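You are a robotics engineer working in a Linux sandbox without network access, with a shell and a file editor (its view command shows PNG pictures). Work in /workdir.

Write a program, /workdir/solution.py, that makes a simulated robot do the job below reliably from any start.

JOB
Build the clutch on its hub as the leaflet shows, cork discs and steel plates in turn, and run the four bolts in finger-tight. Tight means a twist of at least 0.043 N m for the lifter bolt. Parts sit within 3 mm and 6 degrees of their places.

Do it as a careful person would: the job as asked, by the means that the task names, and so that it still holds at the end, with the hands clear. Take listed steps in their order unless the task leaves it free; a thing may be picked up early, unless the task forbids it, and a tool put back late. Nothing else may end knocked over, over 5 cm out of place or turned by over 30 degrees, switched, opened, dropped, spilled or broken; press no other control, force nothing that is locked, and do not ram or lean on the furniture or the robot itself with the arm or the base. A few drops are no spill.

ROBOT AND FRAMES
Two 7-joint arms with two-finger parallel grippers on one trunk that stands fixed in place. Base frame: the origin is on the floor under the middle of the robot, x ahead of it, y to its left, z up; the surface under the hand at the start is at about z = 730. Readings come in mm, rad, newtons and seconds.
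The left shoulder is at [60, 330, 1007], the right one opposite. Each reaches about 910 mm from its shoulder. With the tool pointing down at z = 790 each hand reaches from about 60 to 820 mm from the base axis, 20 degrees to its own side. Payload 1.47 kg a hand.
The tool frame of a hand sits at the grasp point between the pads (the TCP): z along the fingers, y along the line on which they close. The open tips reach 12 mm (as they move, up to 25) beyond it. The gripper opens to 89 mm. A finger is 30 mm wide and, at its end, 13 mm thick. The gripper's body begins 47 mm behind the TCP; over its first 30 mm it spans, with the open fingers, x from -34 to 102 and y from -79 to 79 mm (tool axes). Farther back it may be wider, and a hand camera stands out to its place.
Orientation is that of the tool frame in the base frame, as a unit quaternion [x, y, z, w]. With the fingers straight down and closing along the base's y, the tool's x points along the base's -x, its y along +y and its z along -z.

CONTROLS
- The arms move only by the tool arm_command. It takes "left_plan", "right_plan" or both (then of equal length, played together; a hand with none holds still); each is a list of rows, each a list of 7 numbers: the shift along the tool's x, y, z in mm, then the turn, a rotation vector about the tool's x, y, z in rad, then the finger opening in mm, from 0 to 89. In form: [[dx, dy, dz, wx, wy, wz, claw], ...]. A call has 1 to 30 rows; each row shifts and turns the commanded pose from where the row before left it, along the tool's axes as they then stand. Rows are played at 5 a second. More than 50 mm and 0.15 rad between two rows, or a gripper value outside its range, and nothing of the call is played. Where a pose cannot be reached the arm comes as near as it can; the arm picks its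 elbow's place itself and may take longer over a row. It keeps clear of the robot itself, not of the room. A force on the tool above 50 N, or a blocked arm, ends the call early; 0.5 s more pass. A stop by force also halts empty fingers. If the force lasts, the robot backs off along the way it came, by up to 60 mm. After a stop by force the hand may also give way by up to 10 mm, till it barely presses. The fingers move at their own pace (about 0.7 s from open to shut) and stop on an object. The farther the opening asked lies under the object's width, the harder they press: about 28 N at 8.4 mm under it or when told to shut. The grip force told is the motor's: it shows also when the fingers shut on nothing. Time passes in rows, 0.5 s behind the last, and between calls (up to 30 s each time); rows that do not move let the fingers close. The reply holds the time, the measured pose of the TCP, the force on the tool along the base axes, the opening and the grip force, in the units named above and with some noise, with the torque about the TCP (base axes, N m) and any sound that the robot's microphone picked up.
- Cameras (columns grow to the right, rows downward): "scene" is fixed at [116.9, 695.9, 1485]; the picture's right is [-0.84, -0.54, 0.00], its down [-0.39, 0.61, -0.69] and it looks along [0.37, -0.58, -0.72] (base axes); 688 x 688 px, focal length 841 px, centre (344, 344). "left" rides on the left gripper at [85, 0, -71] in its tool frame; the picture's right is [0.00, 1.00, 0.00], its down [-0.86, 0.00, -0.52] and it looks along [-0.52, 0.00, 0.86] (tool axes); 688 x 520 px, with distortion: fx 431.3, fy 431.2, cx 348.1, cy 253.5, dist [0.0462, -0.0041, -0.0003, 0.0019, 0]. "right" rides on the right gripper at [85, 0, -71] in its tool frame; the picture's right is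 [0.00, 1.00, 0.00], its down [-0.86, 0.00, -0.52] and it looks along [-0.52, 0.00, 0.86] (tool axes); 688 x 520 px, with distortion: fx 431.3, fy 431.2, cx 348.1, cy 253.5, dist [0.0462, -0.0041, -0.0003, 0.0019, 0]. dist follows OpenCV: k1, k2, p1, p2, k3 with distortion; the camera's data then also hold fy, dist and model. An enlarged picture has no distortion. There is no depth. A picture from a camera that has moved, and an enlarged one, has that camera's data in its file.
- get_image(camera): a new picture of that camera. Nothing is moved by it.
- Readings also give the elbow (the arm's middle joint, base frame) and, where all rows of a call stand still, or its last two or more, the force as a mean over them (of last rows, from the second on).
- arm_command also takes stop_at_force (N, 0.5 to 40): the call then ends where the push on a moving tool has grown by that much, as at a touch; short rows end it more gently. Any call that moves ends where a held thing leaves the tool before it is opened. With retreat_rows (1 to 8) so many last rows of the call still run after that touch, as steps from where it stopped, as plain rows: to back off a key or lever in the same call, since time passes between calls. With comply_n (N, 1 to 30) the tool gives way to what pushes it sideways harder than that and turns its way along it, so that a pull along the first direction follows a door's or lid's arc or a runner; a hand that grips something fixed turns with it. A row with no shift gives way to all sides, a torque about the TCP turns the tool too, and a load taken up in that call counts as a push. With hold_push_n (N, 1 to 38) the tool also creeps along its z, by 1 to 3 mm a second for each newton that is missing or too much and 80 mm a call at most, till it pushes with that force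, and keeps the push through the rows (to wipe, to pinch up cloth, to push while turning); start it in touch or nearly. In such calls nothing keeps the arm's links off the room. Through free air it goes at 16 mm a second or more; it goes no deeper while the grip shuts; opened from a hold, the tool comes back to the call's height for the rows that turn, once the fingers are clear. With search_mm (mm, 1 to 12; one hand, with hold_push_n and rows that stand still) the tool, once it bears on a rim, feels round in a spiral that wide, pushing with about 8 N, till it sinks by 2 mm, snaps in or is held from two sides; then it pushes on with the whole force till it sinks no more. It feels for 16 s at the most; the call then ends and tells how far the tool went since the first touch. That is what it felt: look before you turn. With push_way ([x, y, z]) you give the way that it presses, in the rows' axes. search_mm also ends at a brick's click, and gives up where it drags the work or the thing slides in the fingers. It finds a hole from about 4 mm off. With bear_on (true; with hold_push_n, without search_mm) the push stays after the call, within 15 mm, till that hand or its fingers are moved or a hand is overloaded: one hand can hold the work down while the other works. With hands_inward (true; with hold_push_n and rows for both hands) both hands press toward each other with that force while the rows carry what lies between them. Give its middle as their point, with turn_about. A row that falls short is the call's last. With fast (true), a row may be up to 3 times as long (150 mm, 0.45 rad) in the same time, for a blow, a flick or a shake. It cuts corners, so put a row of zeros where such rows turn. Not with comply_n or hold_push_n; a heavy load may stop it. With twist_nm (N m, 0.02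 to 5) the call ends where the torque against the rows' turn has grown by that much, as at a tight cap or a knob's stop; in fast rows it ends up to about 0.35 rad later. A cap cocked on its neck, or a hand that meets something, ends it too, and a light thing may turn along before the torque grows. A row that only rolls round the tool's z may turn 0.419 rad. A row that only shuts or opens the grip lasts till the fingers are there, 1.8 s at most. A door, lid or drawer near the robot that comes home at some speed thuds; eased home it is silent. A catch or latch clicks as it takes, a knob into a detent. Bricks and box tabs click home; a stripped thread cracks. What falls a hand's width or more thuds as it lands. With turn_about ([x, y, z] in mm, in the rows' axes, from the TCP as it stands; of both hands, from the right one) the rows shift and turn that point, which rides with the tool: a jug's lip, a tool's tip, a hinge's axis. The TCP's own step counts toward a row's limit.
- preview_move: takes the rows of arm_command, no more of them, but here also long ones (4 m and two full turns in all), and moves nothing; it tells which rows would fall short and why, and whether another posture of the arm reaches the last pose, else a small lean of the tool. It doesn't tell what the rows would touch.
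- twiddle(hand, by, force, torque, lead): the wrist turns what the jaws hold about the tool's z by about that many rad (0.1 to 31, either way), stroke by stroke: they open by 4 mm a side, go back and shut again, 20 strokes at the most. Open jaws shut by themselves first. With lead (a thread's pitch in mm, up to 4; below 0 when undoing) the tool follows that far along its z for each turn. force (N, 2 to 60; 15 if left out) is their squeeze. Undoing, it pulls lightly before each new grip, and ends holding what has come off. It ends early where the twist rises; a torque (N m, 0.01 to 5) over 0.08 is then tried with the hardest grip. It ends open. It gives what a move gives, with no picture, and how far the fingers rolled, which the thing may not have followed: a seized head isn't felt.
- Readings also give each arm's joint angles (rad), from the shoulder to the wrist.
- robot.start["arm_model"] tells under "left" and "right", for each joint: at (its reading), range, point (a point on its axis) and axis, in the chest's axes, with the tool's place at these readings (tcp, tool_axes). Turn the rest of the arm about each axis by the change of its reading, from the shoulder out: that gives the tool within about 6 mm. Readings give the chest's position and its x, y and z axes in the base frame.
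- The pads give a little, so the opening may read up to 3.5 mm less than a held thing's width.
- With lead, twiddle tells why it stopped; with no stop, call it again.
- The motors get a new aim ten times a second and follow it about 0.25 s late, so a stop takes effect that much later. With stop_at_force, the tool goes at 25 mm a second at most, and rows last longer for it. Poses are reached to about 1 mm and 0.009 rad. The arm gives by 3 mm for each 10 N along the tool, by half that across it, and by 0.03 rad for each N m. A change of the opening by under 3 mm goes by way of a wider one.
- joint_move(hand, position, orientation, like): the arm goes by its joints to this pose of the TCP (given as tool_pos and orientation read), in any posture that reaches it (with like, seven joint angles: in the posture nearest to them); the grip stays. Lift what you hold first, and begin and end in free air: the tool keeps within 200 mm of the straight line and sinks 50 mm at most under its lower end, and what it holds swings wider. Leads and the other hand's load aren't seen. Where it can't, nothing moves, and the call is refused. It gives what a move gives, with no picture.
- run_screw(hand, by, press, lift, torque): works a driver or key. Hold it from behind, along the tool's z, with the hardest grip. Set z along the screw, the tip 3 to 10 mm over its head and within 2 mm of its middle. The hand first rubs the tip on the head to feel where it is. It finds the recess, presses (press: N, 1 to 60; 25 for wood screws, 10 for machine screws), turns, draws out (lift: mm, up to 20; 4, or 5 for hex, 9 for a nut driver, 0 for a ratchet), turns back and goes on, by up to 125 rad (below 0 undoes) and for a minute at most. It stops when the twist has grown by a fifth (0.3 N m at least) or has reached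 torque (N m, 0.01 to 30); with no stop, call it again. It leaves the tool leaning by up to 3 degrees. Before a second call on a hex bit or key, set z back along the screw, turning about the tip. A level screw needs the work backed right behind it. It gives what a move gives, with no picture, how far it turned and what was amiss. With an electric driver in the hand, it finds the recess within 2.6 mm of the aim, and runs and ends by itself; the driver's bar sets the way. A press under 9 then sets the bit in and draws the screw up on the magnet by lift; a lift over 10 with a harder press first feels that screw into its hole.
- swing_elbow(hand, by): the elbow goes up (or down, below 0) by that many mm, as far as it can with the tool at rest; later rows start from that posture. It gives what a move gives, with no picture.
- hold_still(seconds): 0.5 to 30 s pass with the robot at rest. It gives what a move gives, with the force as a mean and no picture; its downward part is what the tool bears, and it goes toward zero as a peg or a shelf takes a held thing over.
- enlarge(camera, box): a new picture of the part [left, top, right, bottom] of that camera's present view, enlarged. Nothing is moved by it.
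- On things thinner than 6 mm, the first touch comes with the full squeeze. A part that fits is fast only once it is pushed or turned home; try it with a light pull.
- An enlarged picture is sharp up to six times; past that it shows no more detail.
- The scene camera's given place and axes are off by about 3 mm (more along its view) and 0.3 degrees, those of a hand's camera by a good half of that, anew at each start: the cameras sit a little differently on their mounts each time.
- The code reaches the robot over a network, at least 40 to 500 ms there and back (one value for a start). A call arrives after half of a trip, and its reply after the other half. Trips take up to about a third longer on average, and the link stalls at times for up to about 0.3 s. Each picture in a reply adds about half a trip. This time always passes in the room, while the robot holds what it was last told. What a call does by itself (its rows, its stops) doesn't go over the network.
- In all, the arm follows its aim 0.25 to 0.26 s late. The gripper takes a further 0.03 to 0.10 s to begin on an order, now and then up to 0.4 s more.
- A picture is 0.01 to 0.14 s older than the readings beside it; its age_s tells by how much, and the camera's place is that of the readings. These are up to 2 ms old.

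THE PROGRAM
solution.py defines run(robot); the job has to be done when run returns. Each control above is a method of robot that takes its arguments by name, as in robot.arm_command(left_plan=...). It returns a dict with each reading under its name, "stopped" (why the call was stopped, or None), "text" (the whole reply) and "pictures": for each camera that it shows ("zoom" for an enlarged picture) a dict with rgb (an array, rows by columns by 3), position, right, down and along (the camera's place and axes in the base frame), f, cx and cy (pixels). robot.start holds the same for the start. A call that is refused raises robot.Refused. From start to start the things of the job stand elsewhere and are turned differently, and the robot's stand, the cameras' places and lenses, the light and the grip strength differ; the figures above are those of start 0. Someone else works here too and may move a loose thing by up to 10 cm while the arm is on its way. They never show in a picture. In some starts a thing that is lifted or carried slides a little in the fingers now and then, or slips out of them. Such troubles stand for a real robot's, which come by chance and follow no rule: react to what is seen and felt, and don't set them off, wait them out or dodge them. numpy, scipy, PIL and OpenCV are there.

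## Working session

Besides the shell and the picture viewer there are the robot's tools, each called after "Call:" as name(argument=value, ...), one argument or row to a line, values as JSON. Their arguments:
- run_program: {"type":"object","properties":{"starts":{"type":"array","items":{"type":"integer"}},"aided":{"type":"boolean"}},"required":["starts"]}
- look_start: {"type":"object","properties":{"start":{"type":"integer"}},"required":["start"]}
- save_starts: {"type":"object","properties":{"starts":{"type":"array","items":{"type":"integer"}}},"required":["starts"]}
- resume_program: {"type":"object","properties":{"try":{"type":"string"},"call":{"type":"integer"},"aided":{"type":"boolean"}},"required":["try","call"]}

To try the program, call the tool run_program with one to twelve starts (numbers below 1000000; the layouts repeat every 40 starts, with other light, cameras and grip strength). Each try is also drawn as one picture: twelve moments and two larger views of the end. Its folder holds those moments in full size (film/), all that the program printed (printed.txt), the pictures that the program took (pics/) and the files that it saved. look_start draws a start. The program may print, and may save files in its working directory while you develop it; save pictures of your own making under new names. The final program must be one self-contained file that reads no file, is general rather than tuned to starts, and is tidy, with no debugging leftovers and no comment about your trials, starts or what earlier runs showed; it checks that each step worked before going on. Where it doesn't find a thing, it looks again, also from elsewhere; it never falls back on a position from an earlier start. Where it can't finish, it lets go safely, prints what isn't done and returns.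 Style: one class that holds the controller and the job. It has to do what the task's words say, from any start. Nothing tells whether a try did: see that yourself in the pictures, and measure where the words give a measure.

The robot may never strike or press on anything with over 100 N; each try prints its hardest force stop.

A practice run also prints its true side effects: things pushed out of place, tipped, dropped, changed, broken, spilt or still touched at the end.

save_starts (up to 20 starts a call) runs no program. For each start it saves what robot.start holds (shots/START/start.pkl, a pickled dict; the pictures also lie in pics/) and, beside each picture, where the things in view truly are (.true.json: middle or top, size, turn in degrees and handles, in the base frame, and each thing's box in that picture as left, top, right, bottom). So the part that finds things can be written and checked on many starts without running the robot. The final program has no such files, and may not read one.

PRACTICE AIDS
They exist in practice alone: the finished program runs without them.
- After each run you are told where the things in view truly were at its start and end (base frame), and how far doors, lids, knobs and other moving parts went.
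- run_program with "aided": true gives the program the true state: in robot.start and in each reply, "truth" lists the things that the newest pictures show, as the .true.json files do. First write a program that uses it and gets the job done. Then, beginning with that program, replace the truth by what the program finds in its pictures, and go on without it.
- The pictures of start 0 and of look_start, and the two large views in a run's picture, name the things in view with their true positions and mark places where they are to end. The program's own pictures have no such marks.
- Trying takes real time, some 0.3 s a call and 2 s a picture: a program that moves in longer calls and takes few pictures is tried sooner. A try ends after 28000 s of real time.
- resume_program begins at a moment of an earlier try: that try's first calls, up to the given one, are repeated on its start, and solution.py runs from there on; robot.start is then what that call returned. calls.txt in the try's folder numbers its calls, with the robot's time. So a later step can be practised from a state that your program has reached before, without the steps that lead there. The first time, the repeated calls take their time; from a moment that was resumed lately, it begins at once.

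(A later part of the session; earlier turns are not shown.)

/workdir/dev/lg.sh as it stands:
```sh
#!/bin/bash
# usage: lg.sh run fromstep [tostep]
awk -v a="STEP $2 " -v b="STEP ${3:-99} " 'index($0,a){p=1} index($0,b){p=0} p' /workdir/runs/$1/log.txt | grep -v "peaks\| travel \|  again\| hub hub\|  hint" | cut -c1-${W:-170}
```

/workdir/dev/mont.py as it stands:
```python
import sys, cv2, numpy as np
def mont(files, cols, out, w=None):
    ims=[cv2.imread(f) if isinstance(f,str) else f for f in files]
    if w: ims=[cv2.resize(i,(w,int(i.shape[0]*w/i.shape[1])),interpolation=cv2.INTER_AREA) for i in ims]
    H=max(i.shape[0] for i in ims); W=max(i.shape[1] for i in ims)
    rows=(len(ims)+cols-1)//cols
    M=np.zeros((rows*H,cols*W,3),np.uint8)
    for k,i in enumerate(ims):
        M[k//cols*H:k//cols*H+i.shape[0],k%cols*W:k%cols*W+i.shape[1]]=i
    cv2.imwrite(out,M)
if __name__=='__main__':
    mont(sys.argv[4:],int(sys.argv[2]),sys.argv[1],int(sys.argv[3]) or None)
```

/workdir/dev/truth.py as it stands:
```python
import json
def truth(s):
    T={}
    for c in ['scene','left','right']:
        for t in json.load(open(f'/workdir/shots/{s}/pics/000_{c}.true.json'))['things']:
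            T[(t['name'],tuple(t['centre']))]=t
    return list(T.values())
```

```bash
cd /workdir; grep -n "STEP" runs/065_start73/log.txt | tail -8; W=190 dev/lg.sh 065_start73 8 | head -120
```

```text
270:[237/128] STEP 4 cork 337.8 cpu 277 wall 1275 {'joint_move': 82.4, 'arm_command': 77.2, 'enlarge': 187.2}
299:[268/140] STEP 5 steel 382.2 cpu 283 wall 1325 {'joint_move': 92.0, 'arm_command': 93.4, 'enlarge': 202.1}
327:[296/153] STEP 6 cork 449.0 cpu 379 wall 1560 {'joint_move': 111.4, 'arm_command': 107.2, 'enlarge': 220.9}
418:[374/205] STEP 7 gold 532.5 cpu 407 wall 1738 {'joint_move': 131.3, 'arm_command': 127.6, 'enlarge': 296.2}
447:[405/215] STEP 8 spring 586.4 cpu 421 wall 1817 {'joint_move': 142.1, 'arm_command': 150.6, 'enlarge': 309.8}
467:[427/223] STEP 9 spring 623.7 cpu 432 wall 1878 {'joint_move': 149.6, 'arm_command': 170.0, 'enlarge': 320.8}
511:[477/240] STEP 10 spring 705.2 cpu 450 wall 1985 {'joint_move': 175.7, 'arm_command': 200.0, 'enlarge': 343.2}
562:[529/264] STEP 11 spring 818.4 cpu 522 wall 2156 {'joint_move': 200.7, 'arm_command': 230.0, 'enlarge': 374.5}
[405/215] STEP 8 spring 586.4 cpu 421 wall 1817 {'joint_move': 142.1, 'arm_command': 150.6, 'enlarge': 309.8}
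[406/215] inspect right [234.92 -37.36 740.78] 250.0 (90, 75, 62)
[409/218] grip right spring cost 0.8 room 4.2 final at [233.07 -38.95 745.47] tilt 0 below 7.0 width 16.0 clash -9.0 z [-0.35  0.35 -0.87]
[415/220]   close in [0.63 0.63 0.07] depth 6.9 of 7.0 aside 0.9 push 0.4
[416/220]   shut 16.0 18.7 [0.4, 0.9, 0.6]
[418/221]   load sc 0.87 slid [-0.01  1.    0.02 -0.42 -0.74 -0.31] opening 16.0 18.1
[418/221] turns [(15.6, 60.1), (15.7, 60.1), (15.8, 60.1), (15.9, 60.1)]
[418/221] carry right [ 346.04 -113.25  864.64]
[421/222]   load sc 0.85 slid [0.17 0.   0.03 0.08 0.49 0.04] opening 16.0 18.2
[421/222]   miss [0.15 0.48 0.52 0.39 0.31 0.18] hub [-0.08 -0.17 -0.04] sc 0.61 F [-0.1, 0.2, 0.1]
[422/222]   sank 14.2 of 13.5 [-1.7, -0.1, -0.3]
[427/223] RESULT spring [ 344.33 -111.    785.76] tilt 0.5 yaw -149.8 sc 0.75 [14.68 14.56 46.74] for [14.85 14.85 46.  ] hub 0.76
[427/223] STEP 9 spring 623.7 cpu 432 wall 1878 {'joint_move': 149.6, 'arm_command': 170.0, 'enlarge': 320.8}
[428/223] inspect right [ 409.25 -149.55  734.33] 250.0 (90, 75, 62)
[432/227] grip right spring cost 9.0 room 4.9 TRANSFER at [ 404.86 -153.52  736.56] tilt 98 below 5.0 width 16.0 clash -1.6 z [ 0.  0. -1.]
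[437/228] arm_command STOP stopped in row 6 (right hand): touch
[439/229]   close in [ 0.15 -1.17 -0.77] depth 5.8 of 5.0 aside 1.2 push 3.3
[440/229]   shut 15.6 20.6 [0.1, 0.6, 1.9]
[442/230]   load sc 0.56 slid [-0.86  0.96 -0.8   0.16  4.47 -0.93] opening 15.6 20.8
[442/230] carry right [325.49  67.24 779.25]
[444/230] arm_command STOP stopped in row 9 (right hand): touch
[444/230] PARKED spring [328.5   71.43 746.  ] tilt 90.0 yaw 150.8 sc 0.00 z [ 0.03  0.05 -1.  ] True
[448/230] inspect left [323.14  61.83 746.  ] 250.0 (90, 75, 62)
[452/234] grip right spring cost 2.5 room 4.8 final at [324.86  56.4  743.1 ] tilt 90 below 5.0 width 16.0 clash -2.9 z [ 0.4   0.68 -0.62]
[459/236]   close in [0.32 1.15 1.13] depth 3.9 of 5.0 aside 0.3 push 1.6
[460/236]   shut 15.5 16.5 [0.5, 0.0, -0.4]
[462/237]   load sc 0.74 slid [ 1.05 -0.27  0.61 -0.06  0.23 -0.06] opening 15.5 16.5
[462/237] turns [(16.7, 63.1), (16.8, 61.6), (21.1, 68.6), (25.5, 72.1)]
[463/237] REFUSED it found no way there; nothing moved
[469/238]   load sc 0.80 slid [-0.05 -0.13  0.08  0.26  0.05 -0.16] opening 15.5 16.6
[469/238]   miss [ 0.08 -0.78 -1.09 -0.03 -0.34 -0.16] hub [-0.39  1.17  1.02] sc 0.62 F [-0.7, 0.1, 0.4]
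[471/239]   load sc 0.82 slid [-0.08  0.02  0.08  0.14 -0.12 -0.07] opening 15.5 17.3
[471/239]   miss [-0.02 -0.67 -1.24  0.22 -0.07 -0.15] hub [-0.61  1.19  1.08] sc 0.60 F [0.6, 0.7, -0.2]
[472/239]   sank 10.4 of 10.5 [-1.0, -0.7, 0.0]
[477/240] RESULT spring [ 316.13 -139.96  786.2 ] tilt 1.1 yaw 90.2 sc 0.79 [-14.06 -15.72  46.69] for [-14.85 -14.85  46.  ] hub 0.70
[477/240] STEP 10 spring 705.2 cpu 450 wall 1985 {'joint_move': 175.7, 'arm_command': 200.0, 'enlarge': 343.2}
[478/240] inspect right [ 311.32 -141.58  746.  ] 210 (33, 40)
[481/243] NO GRIP spring [ 301.18 -150.56  739.35] tilt 0.4 yaw 149.9 sc 0.83 rel [-28.83 -25.68  12.35]
[482/243] inspect right [ 348.78 -141.45  746.  ] 210 (33, 40)
[486/247] SHOVE right spring [ 357.11 -148.91  740.42] tilt 1.5 yaw 149.8 sc 0.79 rel [ 27.   -23.7   13.42] way [0.64 0.77 0.  ] 62.0 slope 27 bite 6 cost 6.6 blockers []
[490/247]   landed [0. 0. 0.] [0.1, 0.4, 0.2]
[491/247]   in [ 0. -0.  0.] [-0.3, 0.1, 0.3]
[492/247]   shoved [39.85 47.49  0.  ] [0.7, -0.1, -0.4]
[497/247] inspect right [ 393.63 -104.99  751.42] 250.0 (90, 75, 62)
[503/253] GONE spring [ 393.75 -105.24  740.42] tilt 1.5 yaw 149.8 sc 0.79
[504/254] NEW spring [ 396.16 -108.33  736.04] tilt 89.7 yaw 89.4 sc 0.74
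[505/254] inspect right [ 407.16 -108.44  736.1 ] 250.0 (90, 75, 62)
[510/259] grip left spring cost 5.0 room 10.3 final at [ 411.37 -108.64  735.01] tilt 90 below 5.0 width 16.0 clash -0.8 z [-0.71  0.01 -0.71]
[517/261]   close in [ 0.86  0.42 -0.19] depth 5.2 of 5.0 aside 0.4 push 1.0
[518/261]   shut 15.5 17.0 [0.3, -0.9, 0.1]
[520/262]   load sc 0.83 slid [ 0.19  0.41 -0.07  0.12  0.31  0.29] opening 15.5 16.5
[520/262] turns [(16.5, 62.6), (16.7, 62.1), (17.1, 65.6), (17.3, 62.6)]
[520/262] carry left [ 291.13 -111.02  847.52]
[523/263]   load sc 0.85 slid [-0.01  0.16 -0.01 -0.09 -0.25  0.17] opening 15.5 17.0
[523/263]   miss [-0.54 -0.3  -1.47  0.21 -0.2  -0.12] hub [0.5  0.51 1.01] sc 0.58 F [0.3, 0.8, 0.2]
[524/263]   sank 9.8 of 11.0 [-0.3, 0.3, 0.9]
[529/264] RESULT spring [ 314.3  -109.42  784.02] tilt 2.3 yaw 30.1 sc 0.77 [-15.5   15.12  45.19] for [-14.85  14.85  46.  ] hub 0.70
[529/264] STEP 11 spring 818.4 cpu 522 wall 2156 {'joint_move': 200.7, 'arm_command': 230.0, 'enlarge': 374.5}
[531/264] inspect right [ 311.32 -141.58  746.  ] 210 (33, 40)
[534/267] NO GRIP spring [ 301.18 -150.56  739.35] tilt 0.4 yaw 149.9 sc 0.83 rel [-28.83 -25.68  12.35]
[535/267] inspect right [ 311.32 -141.58  746.  ] 210 (33, 40)
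[538/270] NO GRIP spring [ 301.18 -150.56  739.35] tilt 0.4 yaw 149.9 sc 0.83 rel [-28.83 -25.68  12.35]
[539/270] inspect right [ 311.32 -141.58  746.  ] 210 (33, 40)
[542/273] NO GRIP spring [ 301.18 -150.56  739.35] tilt 0.4 yaw 149.9 sc 0.83 rel [-28.83 -25.68  12.35]
[543/273] inspect right [ 311.32 -141.58  746.  ] 210 (33, 40)
[546/276] NO GRIP spring [ 301.18 -150.56  739.35] tilt 0.4 yaw 149.9 sc 0.83 rel [-28.83 -25.68  12.35]
[547/276] inspect right [ 311.32 -141.58  746.  ] 210 (33, 40)
[550/279] NO GRIP spring [ 301.18 -150.56  739.35] tilt 0.4 yaw 149.9 sc 0.83 rel [-28.83 -25.68  12.35]
[551/279] inspect right [ 311.32 -141.58  746.  ] 210 (33, 40)
[554/282] NO GRIP spring [ 301.18 -150.56  739.35] tilt 0.4 yaw 149.9 sc 0.83 rel [-28.83 -25.68  12.35]
[555/282] inspect right [ 311.32 -141.58  746.  ] 210 (33, 40)
[558/285] NO GRIP spring [ 301.18 -150.56  739.35] tilt 0.4 yaw 149.9 sc 0.83 rel [-28.83 -25.68  12.35]
[559/285] inspect right [ 311.32 -141.58  746.  ] 210 (33, 40)
[562/288] NO GRIP spring [ 301.18 -150.56  739.35] tilt 0.4 yaw 149.9 sc 0.83 rel [-28.83 -25.68  12.35]
[563/288] inspect right [ 311.32 -141.58  746.  ] 210 (33, 40)
[566/291] NO GRIP spring [ 301.18 -150.56  739.35] tilt 0.4 yaw 149.9 sc 0.83 rel [-28.83 -25.68  12.35]
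[567/291] inspect right [ 311.32 -141.58  746.  ] 210 (33, 40)
[570/294] NO GRIP spring [ 301.18 -150.56  739.35] tilt 0.4 yaw 149.9 sc 0.83 rel [-28.83 -25.68  12.35]
[571/294] inspect right [ 311.32 -141.58  746.  ] 210 (33, 40)
[574/297] NO GRIP spring [ 301.18 -150.56  739.35] tilt 0.4 yaw 149.9 sc 0.83 rel [-28.83 -25.68  12.35]
[575/297] inspect right [ 311.32 -141.58  746.  ] 210 (33, 40)
[578/300] NO GRIP spring [ 301.18 -150.56  739.35] tilt 0.4 yaw 149.9 sc 0.83 rel [-28.83 -25.68  12.35]
[579/300] inspect right [ 311.32 -141.58  746.  ] 210 (33, 40)
[582/303] NO GRIP spring [ 301.18 -150.56  739.35] tilt 0.4 yaw 149.9 sc 0.83 rel [-28.83 -25.68  12.35]
[583/303] inspect right [ 311.32 -141.58  746.  ] 210 (33, 40)
[586/306] NO GRIP spring [ 301.18 -150.56  739.35] tilt 0.4 yaw 149.9 sc 0.83 rel [-28.83 -25.68  12.35]
[587/306] inspect right [ 311.32 -141.58  746.  ] 210 (33, 40)
[590/309] NO GRIP spring [ 301.18 -150.56  739.35] tilt 0.4 yaw 149.9 sc 0.83 rel [-28.83 -25.68  12.35]
[591/309] inspect right [ 311.32 -141.58  746.  ] 210 (33, 40)
[594/312] NO GRIP spring [ 301.18 -150.56  739.35] tilt 0.4 yaw 149.9 sc 0.83 rel [-28.83 -25.68  12.35]
[595/312] inspect right [ 311.32 -141.58  746.  ] 210 (33, 40)
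[598/315] NO GRIP spring [ 301.18 -150.56  739.35] tilt 0.4 yaw 149.9 sc 0.83 rel [-28.83 -25.68  12.35]
[599/315] inspect right [ 311.32 -141.58  746.  ] 210 (33, 40)
[602/318] NO GRIP spring [ 301.18 -150.56  739.35] tilt 0.4 yaw 149.9 sc 0.83 rel [-28.83 -25.68  12.35]
[603/318] inspect right [ 311.32 -141.58  746.  ] 210 (33, 40)
[606/321] NO GRIP spring [ 301.18 -150.56  739.35] tilt 0.4 yaw 149.9 sc 0.83 rel [-28.83 -25.68  12.35]
[607/321] inspect right [ 311.32 -141.58  746.  ] 210 (33, 40)
[610/324] NO GRIP spring [ 301.18 -150.56  739.35] tilt 0.4 yaw 149.9 sc 0.83 rel [-28.83 -25.68  12.35]
[611/324] inspect right [ 311.32 -141.58  746.  ] 210 (33, 40)
[614/327] NO GRIP spring [ 301.18 -150.56  739.35] tilt 0.4 yaw 149.9 sc 0.83 rel [-28.83 -25.68  12.35]
[615/327] inspect right [ 311.32 -141.58  746.  ] 210 (33, 40)
[618/330] NO GRIP spring [ 301.18 -150.56  739.35] tilt 0.4 yaw 149.9 sc 0.83 rel [-28.83 -25.68  12.35]
[619/330] inspect right [ 311.32 -141.58  746.  ] 210 (33, 40)
[622/333] NO GRIP spring [ 301.18 -150.56  739.35] tilt 0.4 yaw 149.9 sc 0.83 rel [-28.83 -25.68  12.35]
[623/333] inspect right [ 311.32 -141.58  746.  ] 210 (33, 40)
[626/336] NO GRIP spring [ 301.18 -150.56  739.35] tilt 0.4 yaw 149.9 sc 0.83 rel [-28.83 -25.68  12.35]
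[627/336] inspect right [ 311.32 -141.58  746.  ] 210 (33, 40)
[630/339] NO GRIP spring [ 301.18 -150.56  739.35] tilt 0.4 yaw 149.9 sc 0.83 rel [-28.83 -25.68  12.35]
[630/339] TIME LIMIT
[630/339] REFUSED time limit of the trial
[632/339] inspect right [ 311.32 -141.58  746.  ] 210 (33, 40)
[635/342] NO GRIP spring [ 301.18 -150.56  739.35] tilt 0.4 yaw 149.9 sc 0.83 rel [-28.83 -25.68  12.35]
[636/342] inspect right [ 311.32 -141.58  746.  ] 210 (33, 40)
[639/345] NO GRIP spring [ 301.18 -150.56  739.35] tilt 0.4 yaw 149.9 sc 0.83 rel [-28.83 -25.68  12.35]
[640/345] inspect right [ 311.32 -141.58  746.  ] 210 (33, 40)
[643/348] NO GRIP spring [ 301.18 -150.56  739.35] tilt 0.4 yaw 149.9 sc 0.83 rel [-28.83 -25.68  12.35]
[644/348] inspect right [ 311.32 -141.58  746.  ] 210 (33, 40)
[647/351] NO GRIP spring [ 301.18 -150.56  739.35] tilt 0.4 yaw 149.9 sc 0.83 rel [-28.83 -25.68  12.35]
[648/351] inspect right [ 311.32 -141.58  746.  ] 210 (33, 40)
[651/354] NO GRIP spring [ 301.18 -150.56  739.35] tilt 0.4 yaw 149.9 sc 0.83 rel [-28.83 -25.68  12.35]
```

```bash
cd /workdir; W=190 dev/lg.sh 065_start65 15 | tail -n +121 | grep -v "NO GRIP\|inspect left \[84" | head -60; echo; grep -n "STEP" runs/065_start78/log.txt | tail -5; W=200 dev/lg.sh 065_start78 16 | uniq -f 3 | head -70
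```

```text
545:[508/249] STEP 12 star 706.4 cpu 212 wall 1476 {'joint_move': 129.1, 'arm_command': 233.6, 'enlarge': 345.5}
566:[531/257] STEP 13 bolt 739.9 cpu 218 wall 1531 {'joint_move': 135.4, 'arm_command': 252.9, 'enlarge': 356.4}
618:[589/279] STEP 14 bolt 870.0 cpu 230 wall 1695 {'joint_move': 143.4, 'arm_command': 342.7, 'enlarge': 389.0}
673:[650/302] STEP 15 bolt 1015.5 cpu 244 wall 1899 {'joint_move': 149.2, 'arm_command': 478.1, 'enlarge': 420.5}
735:[715/329] STEP 16 bolt 1186.3 cpu 261 wall 2089 {'joint_move': 158.2, 'arm_command': 590.4, 'enlarge': 456.2}
[715/329] STEP 16 bolt 1186.3 cpu 261 wall 2089 {'joint_move': 158.2, 'arm_command': 590.4, 'enlarge': 456.2}
[717/329] inspect right [305.6  -29.67 746.  ] 210 (33, 40)
[719/331] SHOVE right bolt [284.26 -33.69 740.09] tilt 1.5 yaw -12.5 sc 0.89 rel [-45.67  -9.08  12.29] way [-0.17 -0.98  0.  ] 38.0 slope 32 bite 8 cost 3.4 blockers []
[723/331]   landed [-0.  0.  0.] [-0.7, 0.3, 0.2]
[724/331]   in [-0.  0.  0.] [-0.4, 0.1, 0.3]
[725/331]   shoved [ -6.6  -37.42   0.  ] [0.6, -0.5, 0.3]
[730/331] inspect right [278.72 -66.37 750.29] 250.0 (90, 75, 62)
[733/334] GONE bolt [278.53 -66.19 740.09] tilt 1.5 yaw -12.5 sc 0.89
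[735/335] inspect right [278.72 -66.37 750.29] 390.0 (90, 75, 62)
[738/337] inspect right [307.95 -36.36 746.  ] 210 (33, 40)
[741/340] NEW bolt [292.78 -53.45 740.78] tilt 70.6 yaw -156.6 sc 0.90
[742/340] inspect right [311.33 -41.28 746.  ] 210 (33, 40)
[745/343] NO GRIP bolt [293.02 -52.46 740.23] tilt 70.9 yaw -157.4 sc 0.90 rel [-41.83 -36.06   5.58]
[746/343] inspect right [311.18 -41.12 746.  ] 210 (33, 40)
[749/346] NO GRIP bolt [292.8  -53.16 740.12] tilt 70.9 yaw -157.9 sc 0.90 rel [-42.01 -36.78   5.45]
[750/346] inspect right [311.31 -41.26 746.  ] 210 (33, 40)
[753/349] NO GRIP bolt [292.93 -52.97 740.29] tilt 70.9 yaw -157.8 sc 0.90 rel [-41.87 -36.6    5.62]
[754/349] inspect right [311.3  -41.25 746.  ] 210 (33, 40)
[757/352] NO GRIP bolt [292.84 -52.85 740.28] tilt 70.8 yaw -157.7 sc 0.90 rel [-41.95 -36.49   5.63]
[758/352] inspect right [311.25 -41.2  746.  ] 210 (33, 40)
[761/355] NO GRIP bolt [292.81 -52.96 740.32] tilt 70.8 yaw -157.7 sc 0.90 rel [-41.99 -36.58   5.66]
[762/355] inspect right [311.27 -41.22 746.  ] 210 (33, 40)
[765/358] NO GRIP bolt [292.87 -52.99 740.31] tilt 70.9 yaw -157.8 sc 0.90 rel [-41.94 -36.6    5.65]
[766/358] inspect right [311.28 -41.23 746.  ] 210 (33, 40)
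[769/361] NO GRIP bolt [292.86 -53.   740.31] tilt 70.9 yaw -157.8 sc 0.90 rel [-41.95 -36.62   5.65]
[770/361] inspect right [311.29 -41.24 746.  ] 210 (33, 40)
[773/364] NO GRIP bolt [292.85 -52.99 740.31] tilt 70.9 yaw -157.8 sc 0.90 rel [-41.96 -36.61   5.66]
[774/364] inspect right [311.28 -41.23 746.  ] 210 (33, 40)
[777/367] NO GRIP bolt [292.86 -52.98 740.3 ] tilt 70.9 yaw -157.8 sc 0.90 rel [-41.95 -36.6    5.65]
[778/367] inspect right [311.28 -41.23 746.  ] 210 (33, 40)
[781/370] NO GRIP bolt [292.83 -52.99 740.31] tilt 70.8 yaw -157.7 sc 0.90 rel [-41.97 -36.61   5.65]
[782/370] inspect right [311.28 -41.23 746.  ] 210 (33, 40)
[785/373] NO GRIP bolt [292.87 -52.97 740.29] tilt 70.9 yaw -157.7 sc 0.90 rel [-41.93 -36.6    5.63]
[786/373] inspect right [311.28 -41.23 746.  ] 210 (33, 40)
[789/376] NO GRIP bolt [292.85 -52.99 740.29] tilt 70.9 yaw -157.8 sc 0.90 rel [-41.95 -36.62   5.64]
[790/376] inspect right [311.28 -41.24 746.  ] 210 (33, 40)
[793/379] NO GRIP bolt [292.82 -52.99 740.32] tilt 70.8 yaw -157.8 sc 0.90 rel [-41.98 -36.62   5.66]
[794/379] inspect right [311.28 -41.23 746.  ] 210 (33, 40)
[797/382] NO GRIP bolt [292.84 -52.98 740.3 ] tilt 70.9 yaw -157.8 sc 0.90 rel [-41.97 -36.61   5.65]
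[798/382] inspect right [311.28 -41.23 746.  ] 210 (33, 40)
[801/385] NO GRIP bolt [292.83 -52.99 740.32] tilt 70.8 yaw -157.8 sc 0.90 rel [-41.98 -36.62   5.67]
[802/385] inspect right [311.28 -41.23 746.  ] 210 (33, 40)
[805/388] NO GRIP bolt [292.83 -53.   740.32] tilt 70.9 yaw -157.7 sc 0.90 rel [-41.98 -36.62   5.66]
[806/388] inspect right [311.28 -41.23 746.  ] 210 (33, 40)
[809/391] NO GRIP bolt [292.86 -52.99 740.29] tilt 70.8 yaw -157.7 sc 0.90 rel [-41.95 -36.61   5.64]
[810/391] inspect right [311.28 -41.23 746.  ] 210 (33, 40)
[813/394] NO GRIP bolt [292.84 -53.   740.33] tilt 70.9 yaw -157.8 sc 0.90 rel [-41.97 -36.62   5.67]
[814/394] inspect right [311.28 -41.23 746.  ] 210 (33, 40)
[817/397] NO GRIP bolt [292.87 -52.99 740.3 ] tilt 70.9 yaw -157.8 sc 0.90 rel [-41.94 -36.61   5.64]
[818/397] inspect right [311.28 -41.24 746.  ] 210 (33, 40)
[821/400] NO GRIP bolt [292.83 -52.85 740.28] tilt 70.8 yaw -157.7 sc 0.90 rel [-41.96 -36.49   5.63]
[822/400] inspect right [311.25 -41.2  746.  ] 210 (33, 40)
[825/403] NO GRIP bolt [292.91 -52.77 740.35] tilt 70.9 yaw -157.7 sc 0.90 rel [-41.88 -36.4    5.69]
[826/403] inspect right [311.25 -41.2  746.  ] 210 (33, 40)
[829/406] NO GRIP bolt [292.89 -52.78 740.35] tilt 70.9 yaw -157.7 sc 0.90 rel [-41.9  -36.41   5.69]
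[830/406] inspect right [311.25 -41.19 746.  ] 210 (33, 40)
[833/409] NO GRIP bolt [292.92 -52.79 740.35] tilt 70.9 yaw -157.8 sc 0.90 rel [-41.89 -36.42   5.69]
[834/409] inspect right [311.25 -41.2  746.  ] 210 (33, 40)
[837/412] NO GRIP bolt [292.93 -52.79 740.36] tilt 70.9 yaw -157.8 sc 0.90 rel [-41.88 -36.41   5.69]
[838/412] inspect right [311.25 -41.2  746.  ] 210 (33, 40)
[841/415] NO GRIP bolt [292.96 -52.78 740.33] tilt 71.0 yaw -157.8 sc 0.90 rel [-41.85 -36.4    5.66]
[842/415] inspect right [311.25 -41.2  746.  ] 210 (33, 40)
[845/418] NO GRIP bolt [292.9  -52.8  740.36] tilt 70.9 yaw -157.8 sc 0.90 rel [-41.9  -36.43   5.69]
[846/418] inspect right [311.25 -41.2  746.  ] 210 (33, 40)
[849/421] NO GRIP bolt [292.92 -52.77 740.33] tilt 70.9 yaw -157.8 sc 0.90 rel [-41.87 -36.41   5.66]
[850/421] inspect right [311.25 -41.2  746.  ] 210 (33, 40)
[853/424] NO GRIP bolt [292.93 -52.79 740.34] tilt 70.9 yaw -157.7 sc 0.90 rel [-41.88 -36.42   5.68]
[854/424] inspect right [311.25 -41.2  746.  ] 210 (33, 40)
[857/427] NO GRIP bolt [292.92 -52.79 740.35] tilt 70.9 yaw -157.8 sc 0.90 rel [-41.89 -36.42   5.68]
```

```bash
cd /workdir; grep -n "LOOSE\| hub hub" runs/065_start65/log.txt | cut -c1-150 | head -40;  sed -n '/STEP 15 /,/886\//p' runs/065_start65/log.txt | cut -c1-200; cat dev/fake.py; cat dev/census.py
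```

```text
4:[12/6] hub hub [ 530.05 -124.74  739.26] tilt 0.1 yaw 0.0 sc 0.85
7:[15/8]   hub hub [ 530.23 -124.91  740.01] tilt 0.1 yaw 0.2 sc 0.81
35:[30/22]   hub hub [ 530.33 -124.78  740.08] tilt 0.1 yaw 0.2 sc 0.73
72:[51/39]   hub hub [ 529.33 -125.87  738.43] tilt 0.1 yaw 0.1 sc 0.73
90:[63/50]   hub hub [ 531.77 -124.87  739.69] tilt 0.1 yaw -0.1 sc 0.67
114:[81/64]   hub hub [ 530.06 -124.86  739.16] tilt 0.3 yaw 0.2 sc 0.60
123:[89/71]   hub hub [ 529.91 -125.15  739.14] tilt 0.1 yaw -0.1 sc 0.63
132:[97/78]   hub hub [ 529.87 -125.6   738.98] tilt 0.3 yaw 0.1 sc 0.69
141:[105/85]   hub hub [ 529.67 -124.38  739.61] tilt 0.2 yaw -0.0 sc 0.59
149:[111/91] LOOSE [ 586.94 -211.71  740.55] bolt [ 586.91 -211.71  730.35] tilt 0.2 yaw -17.2 sc 0.72
150:[111/91] LOOSE [745.42 -50.82 745.3 ] bolt [745.46 -50.78 735.1 ] tilt 0.4 yaw -0.2 sc 0.77
151:[111/91] LOOSE [579.43 -98.44 748.47] bolt [579.54 -98.44 738.27] tilt 0.6 yaw 11.4 sc 0.66
152:[111/91] LOOSE [787.44  20.65 742.51] bolt [787.41  20.61 732.31] tilt 0.3 yaw 13.9 sc 0.60
153:[111/91] LOOSE [ 454.82 -156.96  739.06] cork [ 455.03 -157.02  737.58] tilt 8.5 yaw 10.2 sc 0.71
154:[111/91] LOOSE [663.43  48.22 744.75] cork [663.43  48.23 743.25] tilt 0.3 yaw 6.3 sc 0.81
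155:[111/91] LOOSE [481.81 106.73 740.74] cork [481.98 106.73 739.25] tilt 6.5 yaw -2.5 sc 0.78
156:[111/91] LOOSE [518.24 256.07 743.54] cork [518.24 255.76 742.07] tilt 12.0 yaw -3.6 sc 0.83
157:[111/91] LOOSE [ 751.83 -208.6   749.48] gold [ 751.93 -208.6   743.28] tilt 0.9 yaw 7.8 sc 0.84
158:[111/91] LOOSE [493.42 -25.02 740.9 ] spring [493.43 -24.96 729.9 ] tilt 0.3 yaw 15.9 sc 0.73
159:[111/91] LOOSE [620.8  -96.05 740.9 ] spring [620.87 -96.07 729.9 ] tilt 0.4 yaw -12.9 sc 0.78
160:[111/91] LOOSE [ 604.72 -148.04  741.54] spring [ 604.73 -147.72  730.54] tilt 1.6 yaw 0.0 sc 0.74
161:[111/91] LOOSE [559.74 -37.93 737.92] spring [559.6  -48.93 737.85] tilt 89.6 yaw 179.5 sc 0.83
162:[111/91] LOOSE [ 644.29 -317.78  738.07] star [ 644.31 -317.77  734.22] tilt 0.3 yaw 3.1 sc 0.81
163:[111/91] LOOSE [ 514.9  -436.65  743.05] steel [ 514.9  -436.65  742.05] tilt 0.3 yaw -4.7 sc 0.86
164:[111/91] LOOSE [ 451.62 -509.82  741.09] steel [ 451.77 -509.82  740.11] tilt 8.8 yaw 1.0 sc 0.72
165:[111/91] LOOSE [ 436.99 -502.09  737.6 ] steel [ 437.14 -502.08  736.61] tilt 8.8 yaw 4.3 sc 0.76
169:[114/93]   hub hub [ 529.34 -123.98  739.87] tilt 0.1 yaw 0.1 sc 0.81
543:[573/254]   hub hub [ 529.75 -125.65  738.93] tilt 0.2 yaw 0.1 sc 0.77
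569:[601/267]   hub hub [ 530.57 -125.34  738.63] tilt 0.1 yaw 0.2 sc 0.69
578:[609/274]   hub hub [ 529.92 -124.6   738.22] tilt 0.1 yaw 0.2 sc 0.68
602:[635/286]   hub hub [ 530.52 -123.75  739.2 ] tilt 0.3 yaw 0.1 sc 0.74
627:[662/299]   hub hub [ 530.19 -124.44  739.16] tilt 0.1 yaw 0.1 sc 0.77
648:[685/308]   hub hub [ 529.52 -124.19  738.04] tilt 0.1 yaw 0.0 sc 0.68
700:[737/330]   hub hub [ 530.07 -125.48  739.61] tilt 0.1 yaw 0.1 sc 0.68
836:[880/388]   hub hub [ 532.14 -125.8   738.38] tilt 0.1 yaw 0.1 sc 0.58
1008:[1089/460]   hub hub [ 532.75 -121.6   741.82] tilt 0.1 yaw 0.2 sc 0.35
1020:[1105/463]   hub hub [ 529.77 -125.33  739.94] tilt 0.1 yaw 0.2 sc 0.70
1028:[1110/467]   hub hub [ 531.26 -124.16  738.92] tilt 0.1 yaw 0.2 sc 0.57
[863/379] STEP 15 bolt 1436.7 cpu 284 wall 2299 {'joint_move': 190.8, 'arm_command': 657.9, 'enlarge': 540.9}
[863/379] travel right 0 [ 550. -420. 1250.] [-14. -24.  -0. 114.  13.  47. -19.]
[864/379] travel left 0 [740.37  47.92 886.08] [ 22.  43.   0.  77.   5.  39. -11.]
[865/379] inspect left [787.    21.39 739.1 ] 250.0 (90, 75, 62)
[867/381]   again bolt [787.17  21.06 728.11] tilt 0.3 yaw 12.2 sc 0.74 moved [ 0.19 -0.27 -0.79]
[867/381] peaks [[688, 134, 27]]
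[868/382]   hint cork [688. 134.] proof 0.09 cork [693.8  138.99 742.45] tilt 6.6 yaw 0.2 sc 0.16
[868/382] peaks []
[868/382] grip left bolt cost 1.2 room 30.3 final at [787.06  21.06 746.61] tilt 0 below 3.5 width 10.5 clash -13.4 z [ 0.48 -0.15 -0.86]
[869/382] travel left 0 [786.08  21.3  787.95] [23. 60.  0. 67. -7. 23. 11.]
[871/383]   again bolt [786.94  21.08 728.22] tilt 0.4 yaw 12.2 sc 0.01 moved [-0.23  0.03  0.11]
[872/383] travel left 0 [740.48  47.6  885.29] [ 22.  43.   0.  77.   5.  39. -11.]
[874/383] inspect left [787.11  21.06 738.31] 250.0 (90, 75, 62)
[876/385]   again bolt [787.9   20.65 728.13] tilt 0.2 yaw 12.2 sc 0.00 moved [ 0.73 -0.41  0.01]
[876/385] GONE bolt [787.17  21.06 728.11] tilt 0.3 yaw 12.2 sc 0.60
[876/385] peaks []
[877/386]   hint bolt [855.37  77.  ] proof 0.56 bolt [857.07  78.19 750.76] tilt 179.8 yaw 159.9 sc 0.68
[877/386] NEW bolt [857.07  78.19 750.76] tilt 179.8 yaw 159.9 sc 0.68
[877/386] travel left 0 [ 740.48   47.6  1025.29] [ 22.  39.  -0.  61.   4.  59. -10.]
[878/386] inspect left [787.11  21.06 738.31] 390.0 (90, 75, 62)
[880/388]   hub hub [ 532.14 -125.8   738.38] tilt 0.1 yaw 0.1 sc 0.58
[881/389]   again bolt [858.99  78.5  749.56] tilt 179.2 yaw 159.9 sc 0.71 moved [ 1.91  0.31 -1.2 ]
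[881/389] peaks [[694, 140, 30]]
[882/390]   hint cork [694. 140.] proof 0.07 steel [694.84 143.33 738.51] tilt 5.9 yaw 0.0 sc 0.16
[882/390] peaks [[686, 138, 29]]
[883/391]   hint cork [686. 138.] proof 0.08 steel [684.91 143.63 737.43] tilt 1.4 yaw 0.0 sc 0.13
[883/391] peaks []
[883/391] travel left 0 [812.23 104.98 886.34] [ 15.  57.   0.  51.   7.  50. -18.]
[884/391] inspect left [858.86  78.44 739.36] 250.0 (90, 75, 62)
[886/393]   again bolt [857.79  79.06 747.56] tilt 179.1 yaw 159.9 sc 0.68 moved [-1.2   0.55 -2.  ]
from lib import *
def fake(start=0):
    S=pickle.load(open(f'/workdir/shots/{start}/start.pkl','rb')); S['arm_model']=pickle.load(open('/workdir/runs/007_start0/arm.pkl','rb')); c=Clutch(Record(start=S,Refused=ValueError))
    def swing_to(hand,pose,angles):
        c.aim[hand]=pose; c.state[hand+'_joint angles']=angles; c.state[hand+'_tool_pos']=pose[0]; c.state[hand+'_orientation']=Rotation.from_matrix(pose[1]).as_quat(); return True
    def set_claw(hand,o,rows=1): c.state[hand+'_opening']=o; c.claw[hand]=o
    c.swing_to=swing_to; c.set_claw=set_claw; c.calibrate=lambda h:0
    return c
def restore(run,call=None):
    c=fake(); d0=None
    with open(glob.glob(f'/workdir/runs/{run}*/states.pk')[0] if not os.path.exists(f'/workdir/runs/{run}') else f'/workdir/runs/{run}/states.pk','rb') as f:
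        while 1:
            try: n,d=pickle.load(f)
            except EOFError: break
            if call is None or n<=call: d0=d
    c.__dict__.update(pickle.loads(__import__('zlib').decompress(d0) if d0[0]==0x78 else d0))
    for h in HANDS:
        q=c.__dict__.get('_q',{}).get(h); q=c.posture(h,c.aim[h]) if q is None else q
        c.swing_to(h,c.aim[h],q); c.state[h+'_opening']=c.load[h].width if c.load[h] else c.claw[h]
    return c
from fake import *
import truth,re,time,io,contextlib
H=pickle.load(open('hubs.pkl','rb')); H={k:v[:2] for k,v in H.items()}
for run in sorted(glob.glob('/workdir/runs/05[5-8]_*')+glob.glob('/workdir/runs/06*')):
    s=int(run.split('start')[1])%40
    for L in open(run+'/log.txt'):
        m=re.search(r'\] hub hub \[([^\]]*)\]',L)
        if m: H[s]=np.array(m[1].split(),float)[:2]; break
c=restore('064_start147',676)
for s in range(int(sys.argv[1]),40,2):
    T=truth.truth(s)
    if s not in H:
        S=pickle.load(open(f'/workdir/shots/{s}/start.pkl','rb')); v=make_view(S['pictures']['scene'])
        with contextlib.redirect_stdout(io.StringIO()): hs=hub_hints(plan_of(v,BASE_TOP+15))
        hs=[p for p in hs if -250<p[1]<60]
        if not hs: print(s,'no hub'); continue
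        H[s]=hs[0][:2]
    h=H[s]; c.hub.pose=(np.r_[h,BASE_TOP],np.eye(3)); c.leaflet=np.zeros((0,4)); c.bench_edge=h[1]-460; c.ground[:]=TABLE
    c.built=[Record(kind=k,pose=compose(c.hub.pose,(np.array(p,float),np.eye(3)))) for k,p in STEPS[:8]]; c.tried=[]
    for t in T:
        d=np.array(t['centre'][:2])-h
        k=t['name'].split()[0]; k={'blue':'spring','lifter':'bolt'}.get(k,k)
        if k in SLIM and norm(d)<66:
            th=Record(kind=k,pose=(np.array(t['centre'],float)-UP*SHAPES[k].height/2,np.eye(3)),failures=0); c.loose=[th]; t0=time.time()
            g=c.best_grip(th); sh=None if g else c.best_shove(th)
            print(s,h.round(),k,d.round(),'r%d tilt %d'%(norm(d),t['tilt']),g.note[1:5] if g else sh.note[1:2]+sh.note[5:11] if sh else 'NOTHING','%.0fs'%(time.time()-t0))
```

```bash
cd /workdir/dev; cat show.py lib.py | head -80; timeout 100 python3 show.py 065_start65 395,396,401,406,415,420 3 460
```

```text
from lib import *
idx=None if sys.argv[2]=='all' else [k for p in sys.argv[2].split(',') for k in (range(int(p.split('-')[0]),int(p.split('-')[1])+1) if '-' in p else [int(p)])]
show(sys.argv[1],idx,int(sys.argv[3]) if len(sys.argv)>3 else 4,int(sys.argv[4]) if len(sys.argv)>4 else 450)
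import glob,pickle,sys,os,time,json
sys.path.insert(0,'/workdir/dev')
from mont import mont
_src=''.join(open(_f).read() for _f in sorted(glob.glob('/workdir/src/*.py'))); open('/tmp/all_src.py','w').write(_src); exec(compile(_src,'/tmp/all_src.py','exec'),globals())
np.set_printoptions(precision=2,suppress=True,linewidth=200)
def oldviews(run,tag):
    L=pickle.load(open(f'/workdir/runs/{run}/log.pkl','rb'))
    return [make_view(l['pics']['zoom']) for l in L if l['name']=='enlarge' and l['tag']==tag]
def draw(view,things,im=None,sc=1,col=(0,255,0),covers=()):
    im=cv2.resize(view.rgb[...,::-1].copy(),None,fx=sc,fy=sc,interpolation=cv2.INTER_CUBIC) if im is None else im
    for t in things:
        P,T=outline(view,t.kind,t.pose,covers)
        for u in (project(view,P)+.5)*sc-.5: cv2.circle(im,(int(u[0]*16),int(u[1]*16)),14,col,-1,cv2.LINE_AA,4)
    return im
def desc(t): return '%s %s tilt %.1f yaw %.1f sc %.2f'%(t.kind,t.pose[0],degrees_between(t.pose[1][:,2],UP),heading(t.pose[1][:,0]),getattr(t,'score',0))
def pklviews(run,tag=None):
    out=[]
    for c in pickle.load(open(f'/workdir/runs/{run}/views.pkl','rb')):
        if tag is None or c['tag']==tag:
            c['rgb']=cv2.imdecode(c['png'],1)[...,::-1]; v=make_view(c); v.raw=c; out.append(v)
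    return out
def runviews(run,idx=None):
    out={}; f=open(glob.glob(f'/workdir/runs/{run}*/views.pk')[0] if not os.path.exists(f'/workdir/runs/{run}') else f'/workdir/runs/{run}/views.pk','rb')
    while 1:
        try: d=pickle.load(f)
        except EOFError: break
        if idx is not None and d['n'][1] not in idx: continue
        rgb=np.ascontiguousarray(cv2.imdecode(d.pop('png'),1)[...,::-1]); v=Record(rgb=rgb,blurred={},free=np.ones(rgb.shape[:2],np.uint8),**d)
        for block in hand_boxes(min(v.opening,89))[:6]:
            c=project(v,to_world(v.tool,box_corners(block+[[-.5],[.5]]))); cv2.fillConvexPoly(v.free,cv2.convexHull(np.rint(c).astype(np.int32)),0)
        out[d['n'][1]]=v
    return out
def show(run,idx,cols=4,w=480,out='/workdir/view/a.png'):
    V=runviews(run,idx); ims=[]
    for i,v in V.items():
        im=v.rgb[...,::-1].copy(); cv2.putText(im,'%d (%d)'%(i,v.n[0]),(8,30),0,1,(0,255,255),2); ims.append(im)
    mont(ims,cols,out,w)
def log(*a): print(*a)
def wall(): return 0
```

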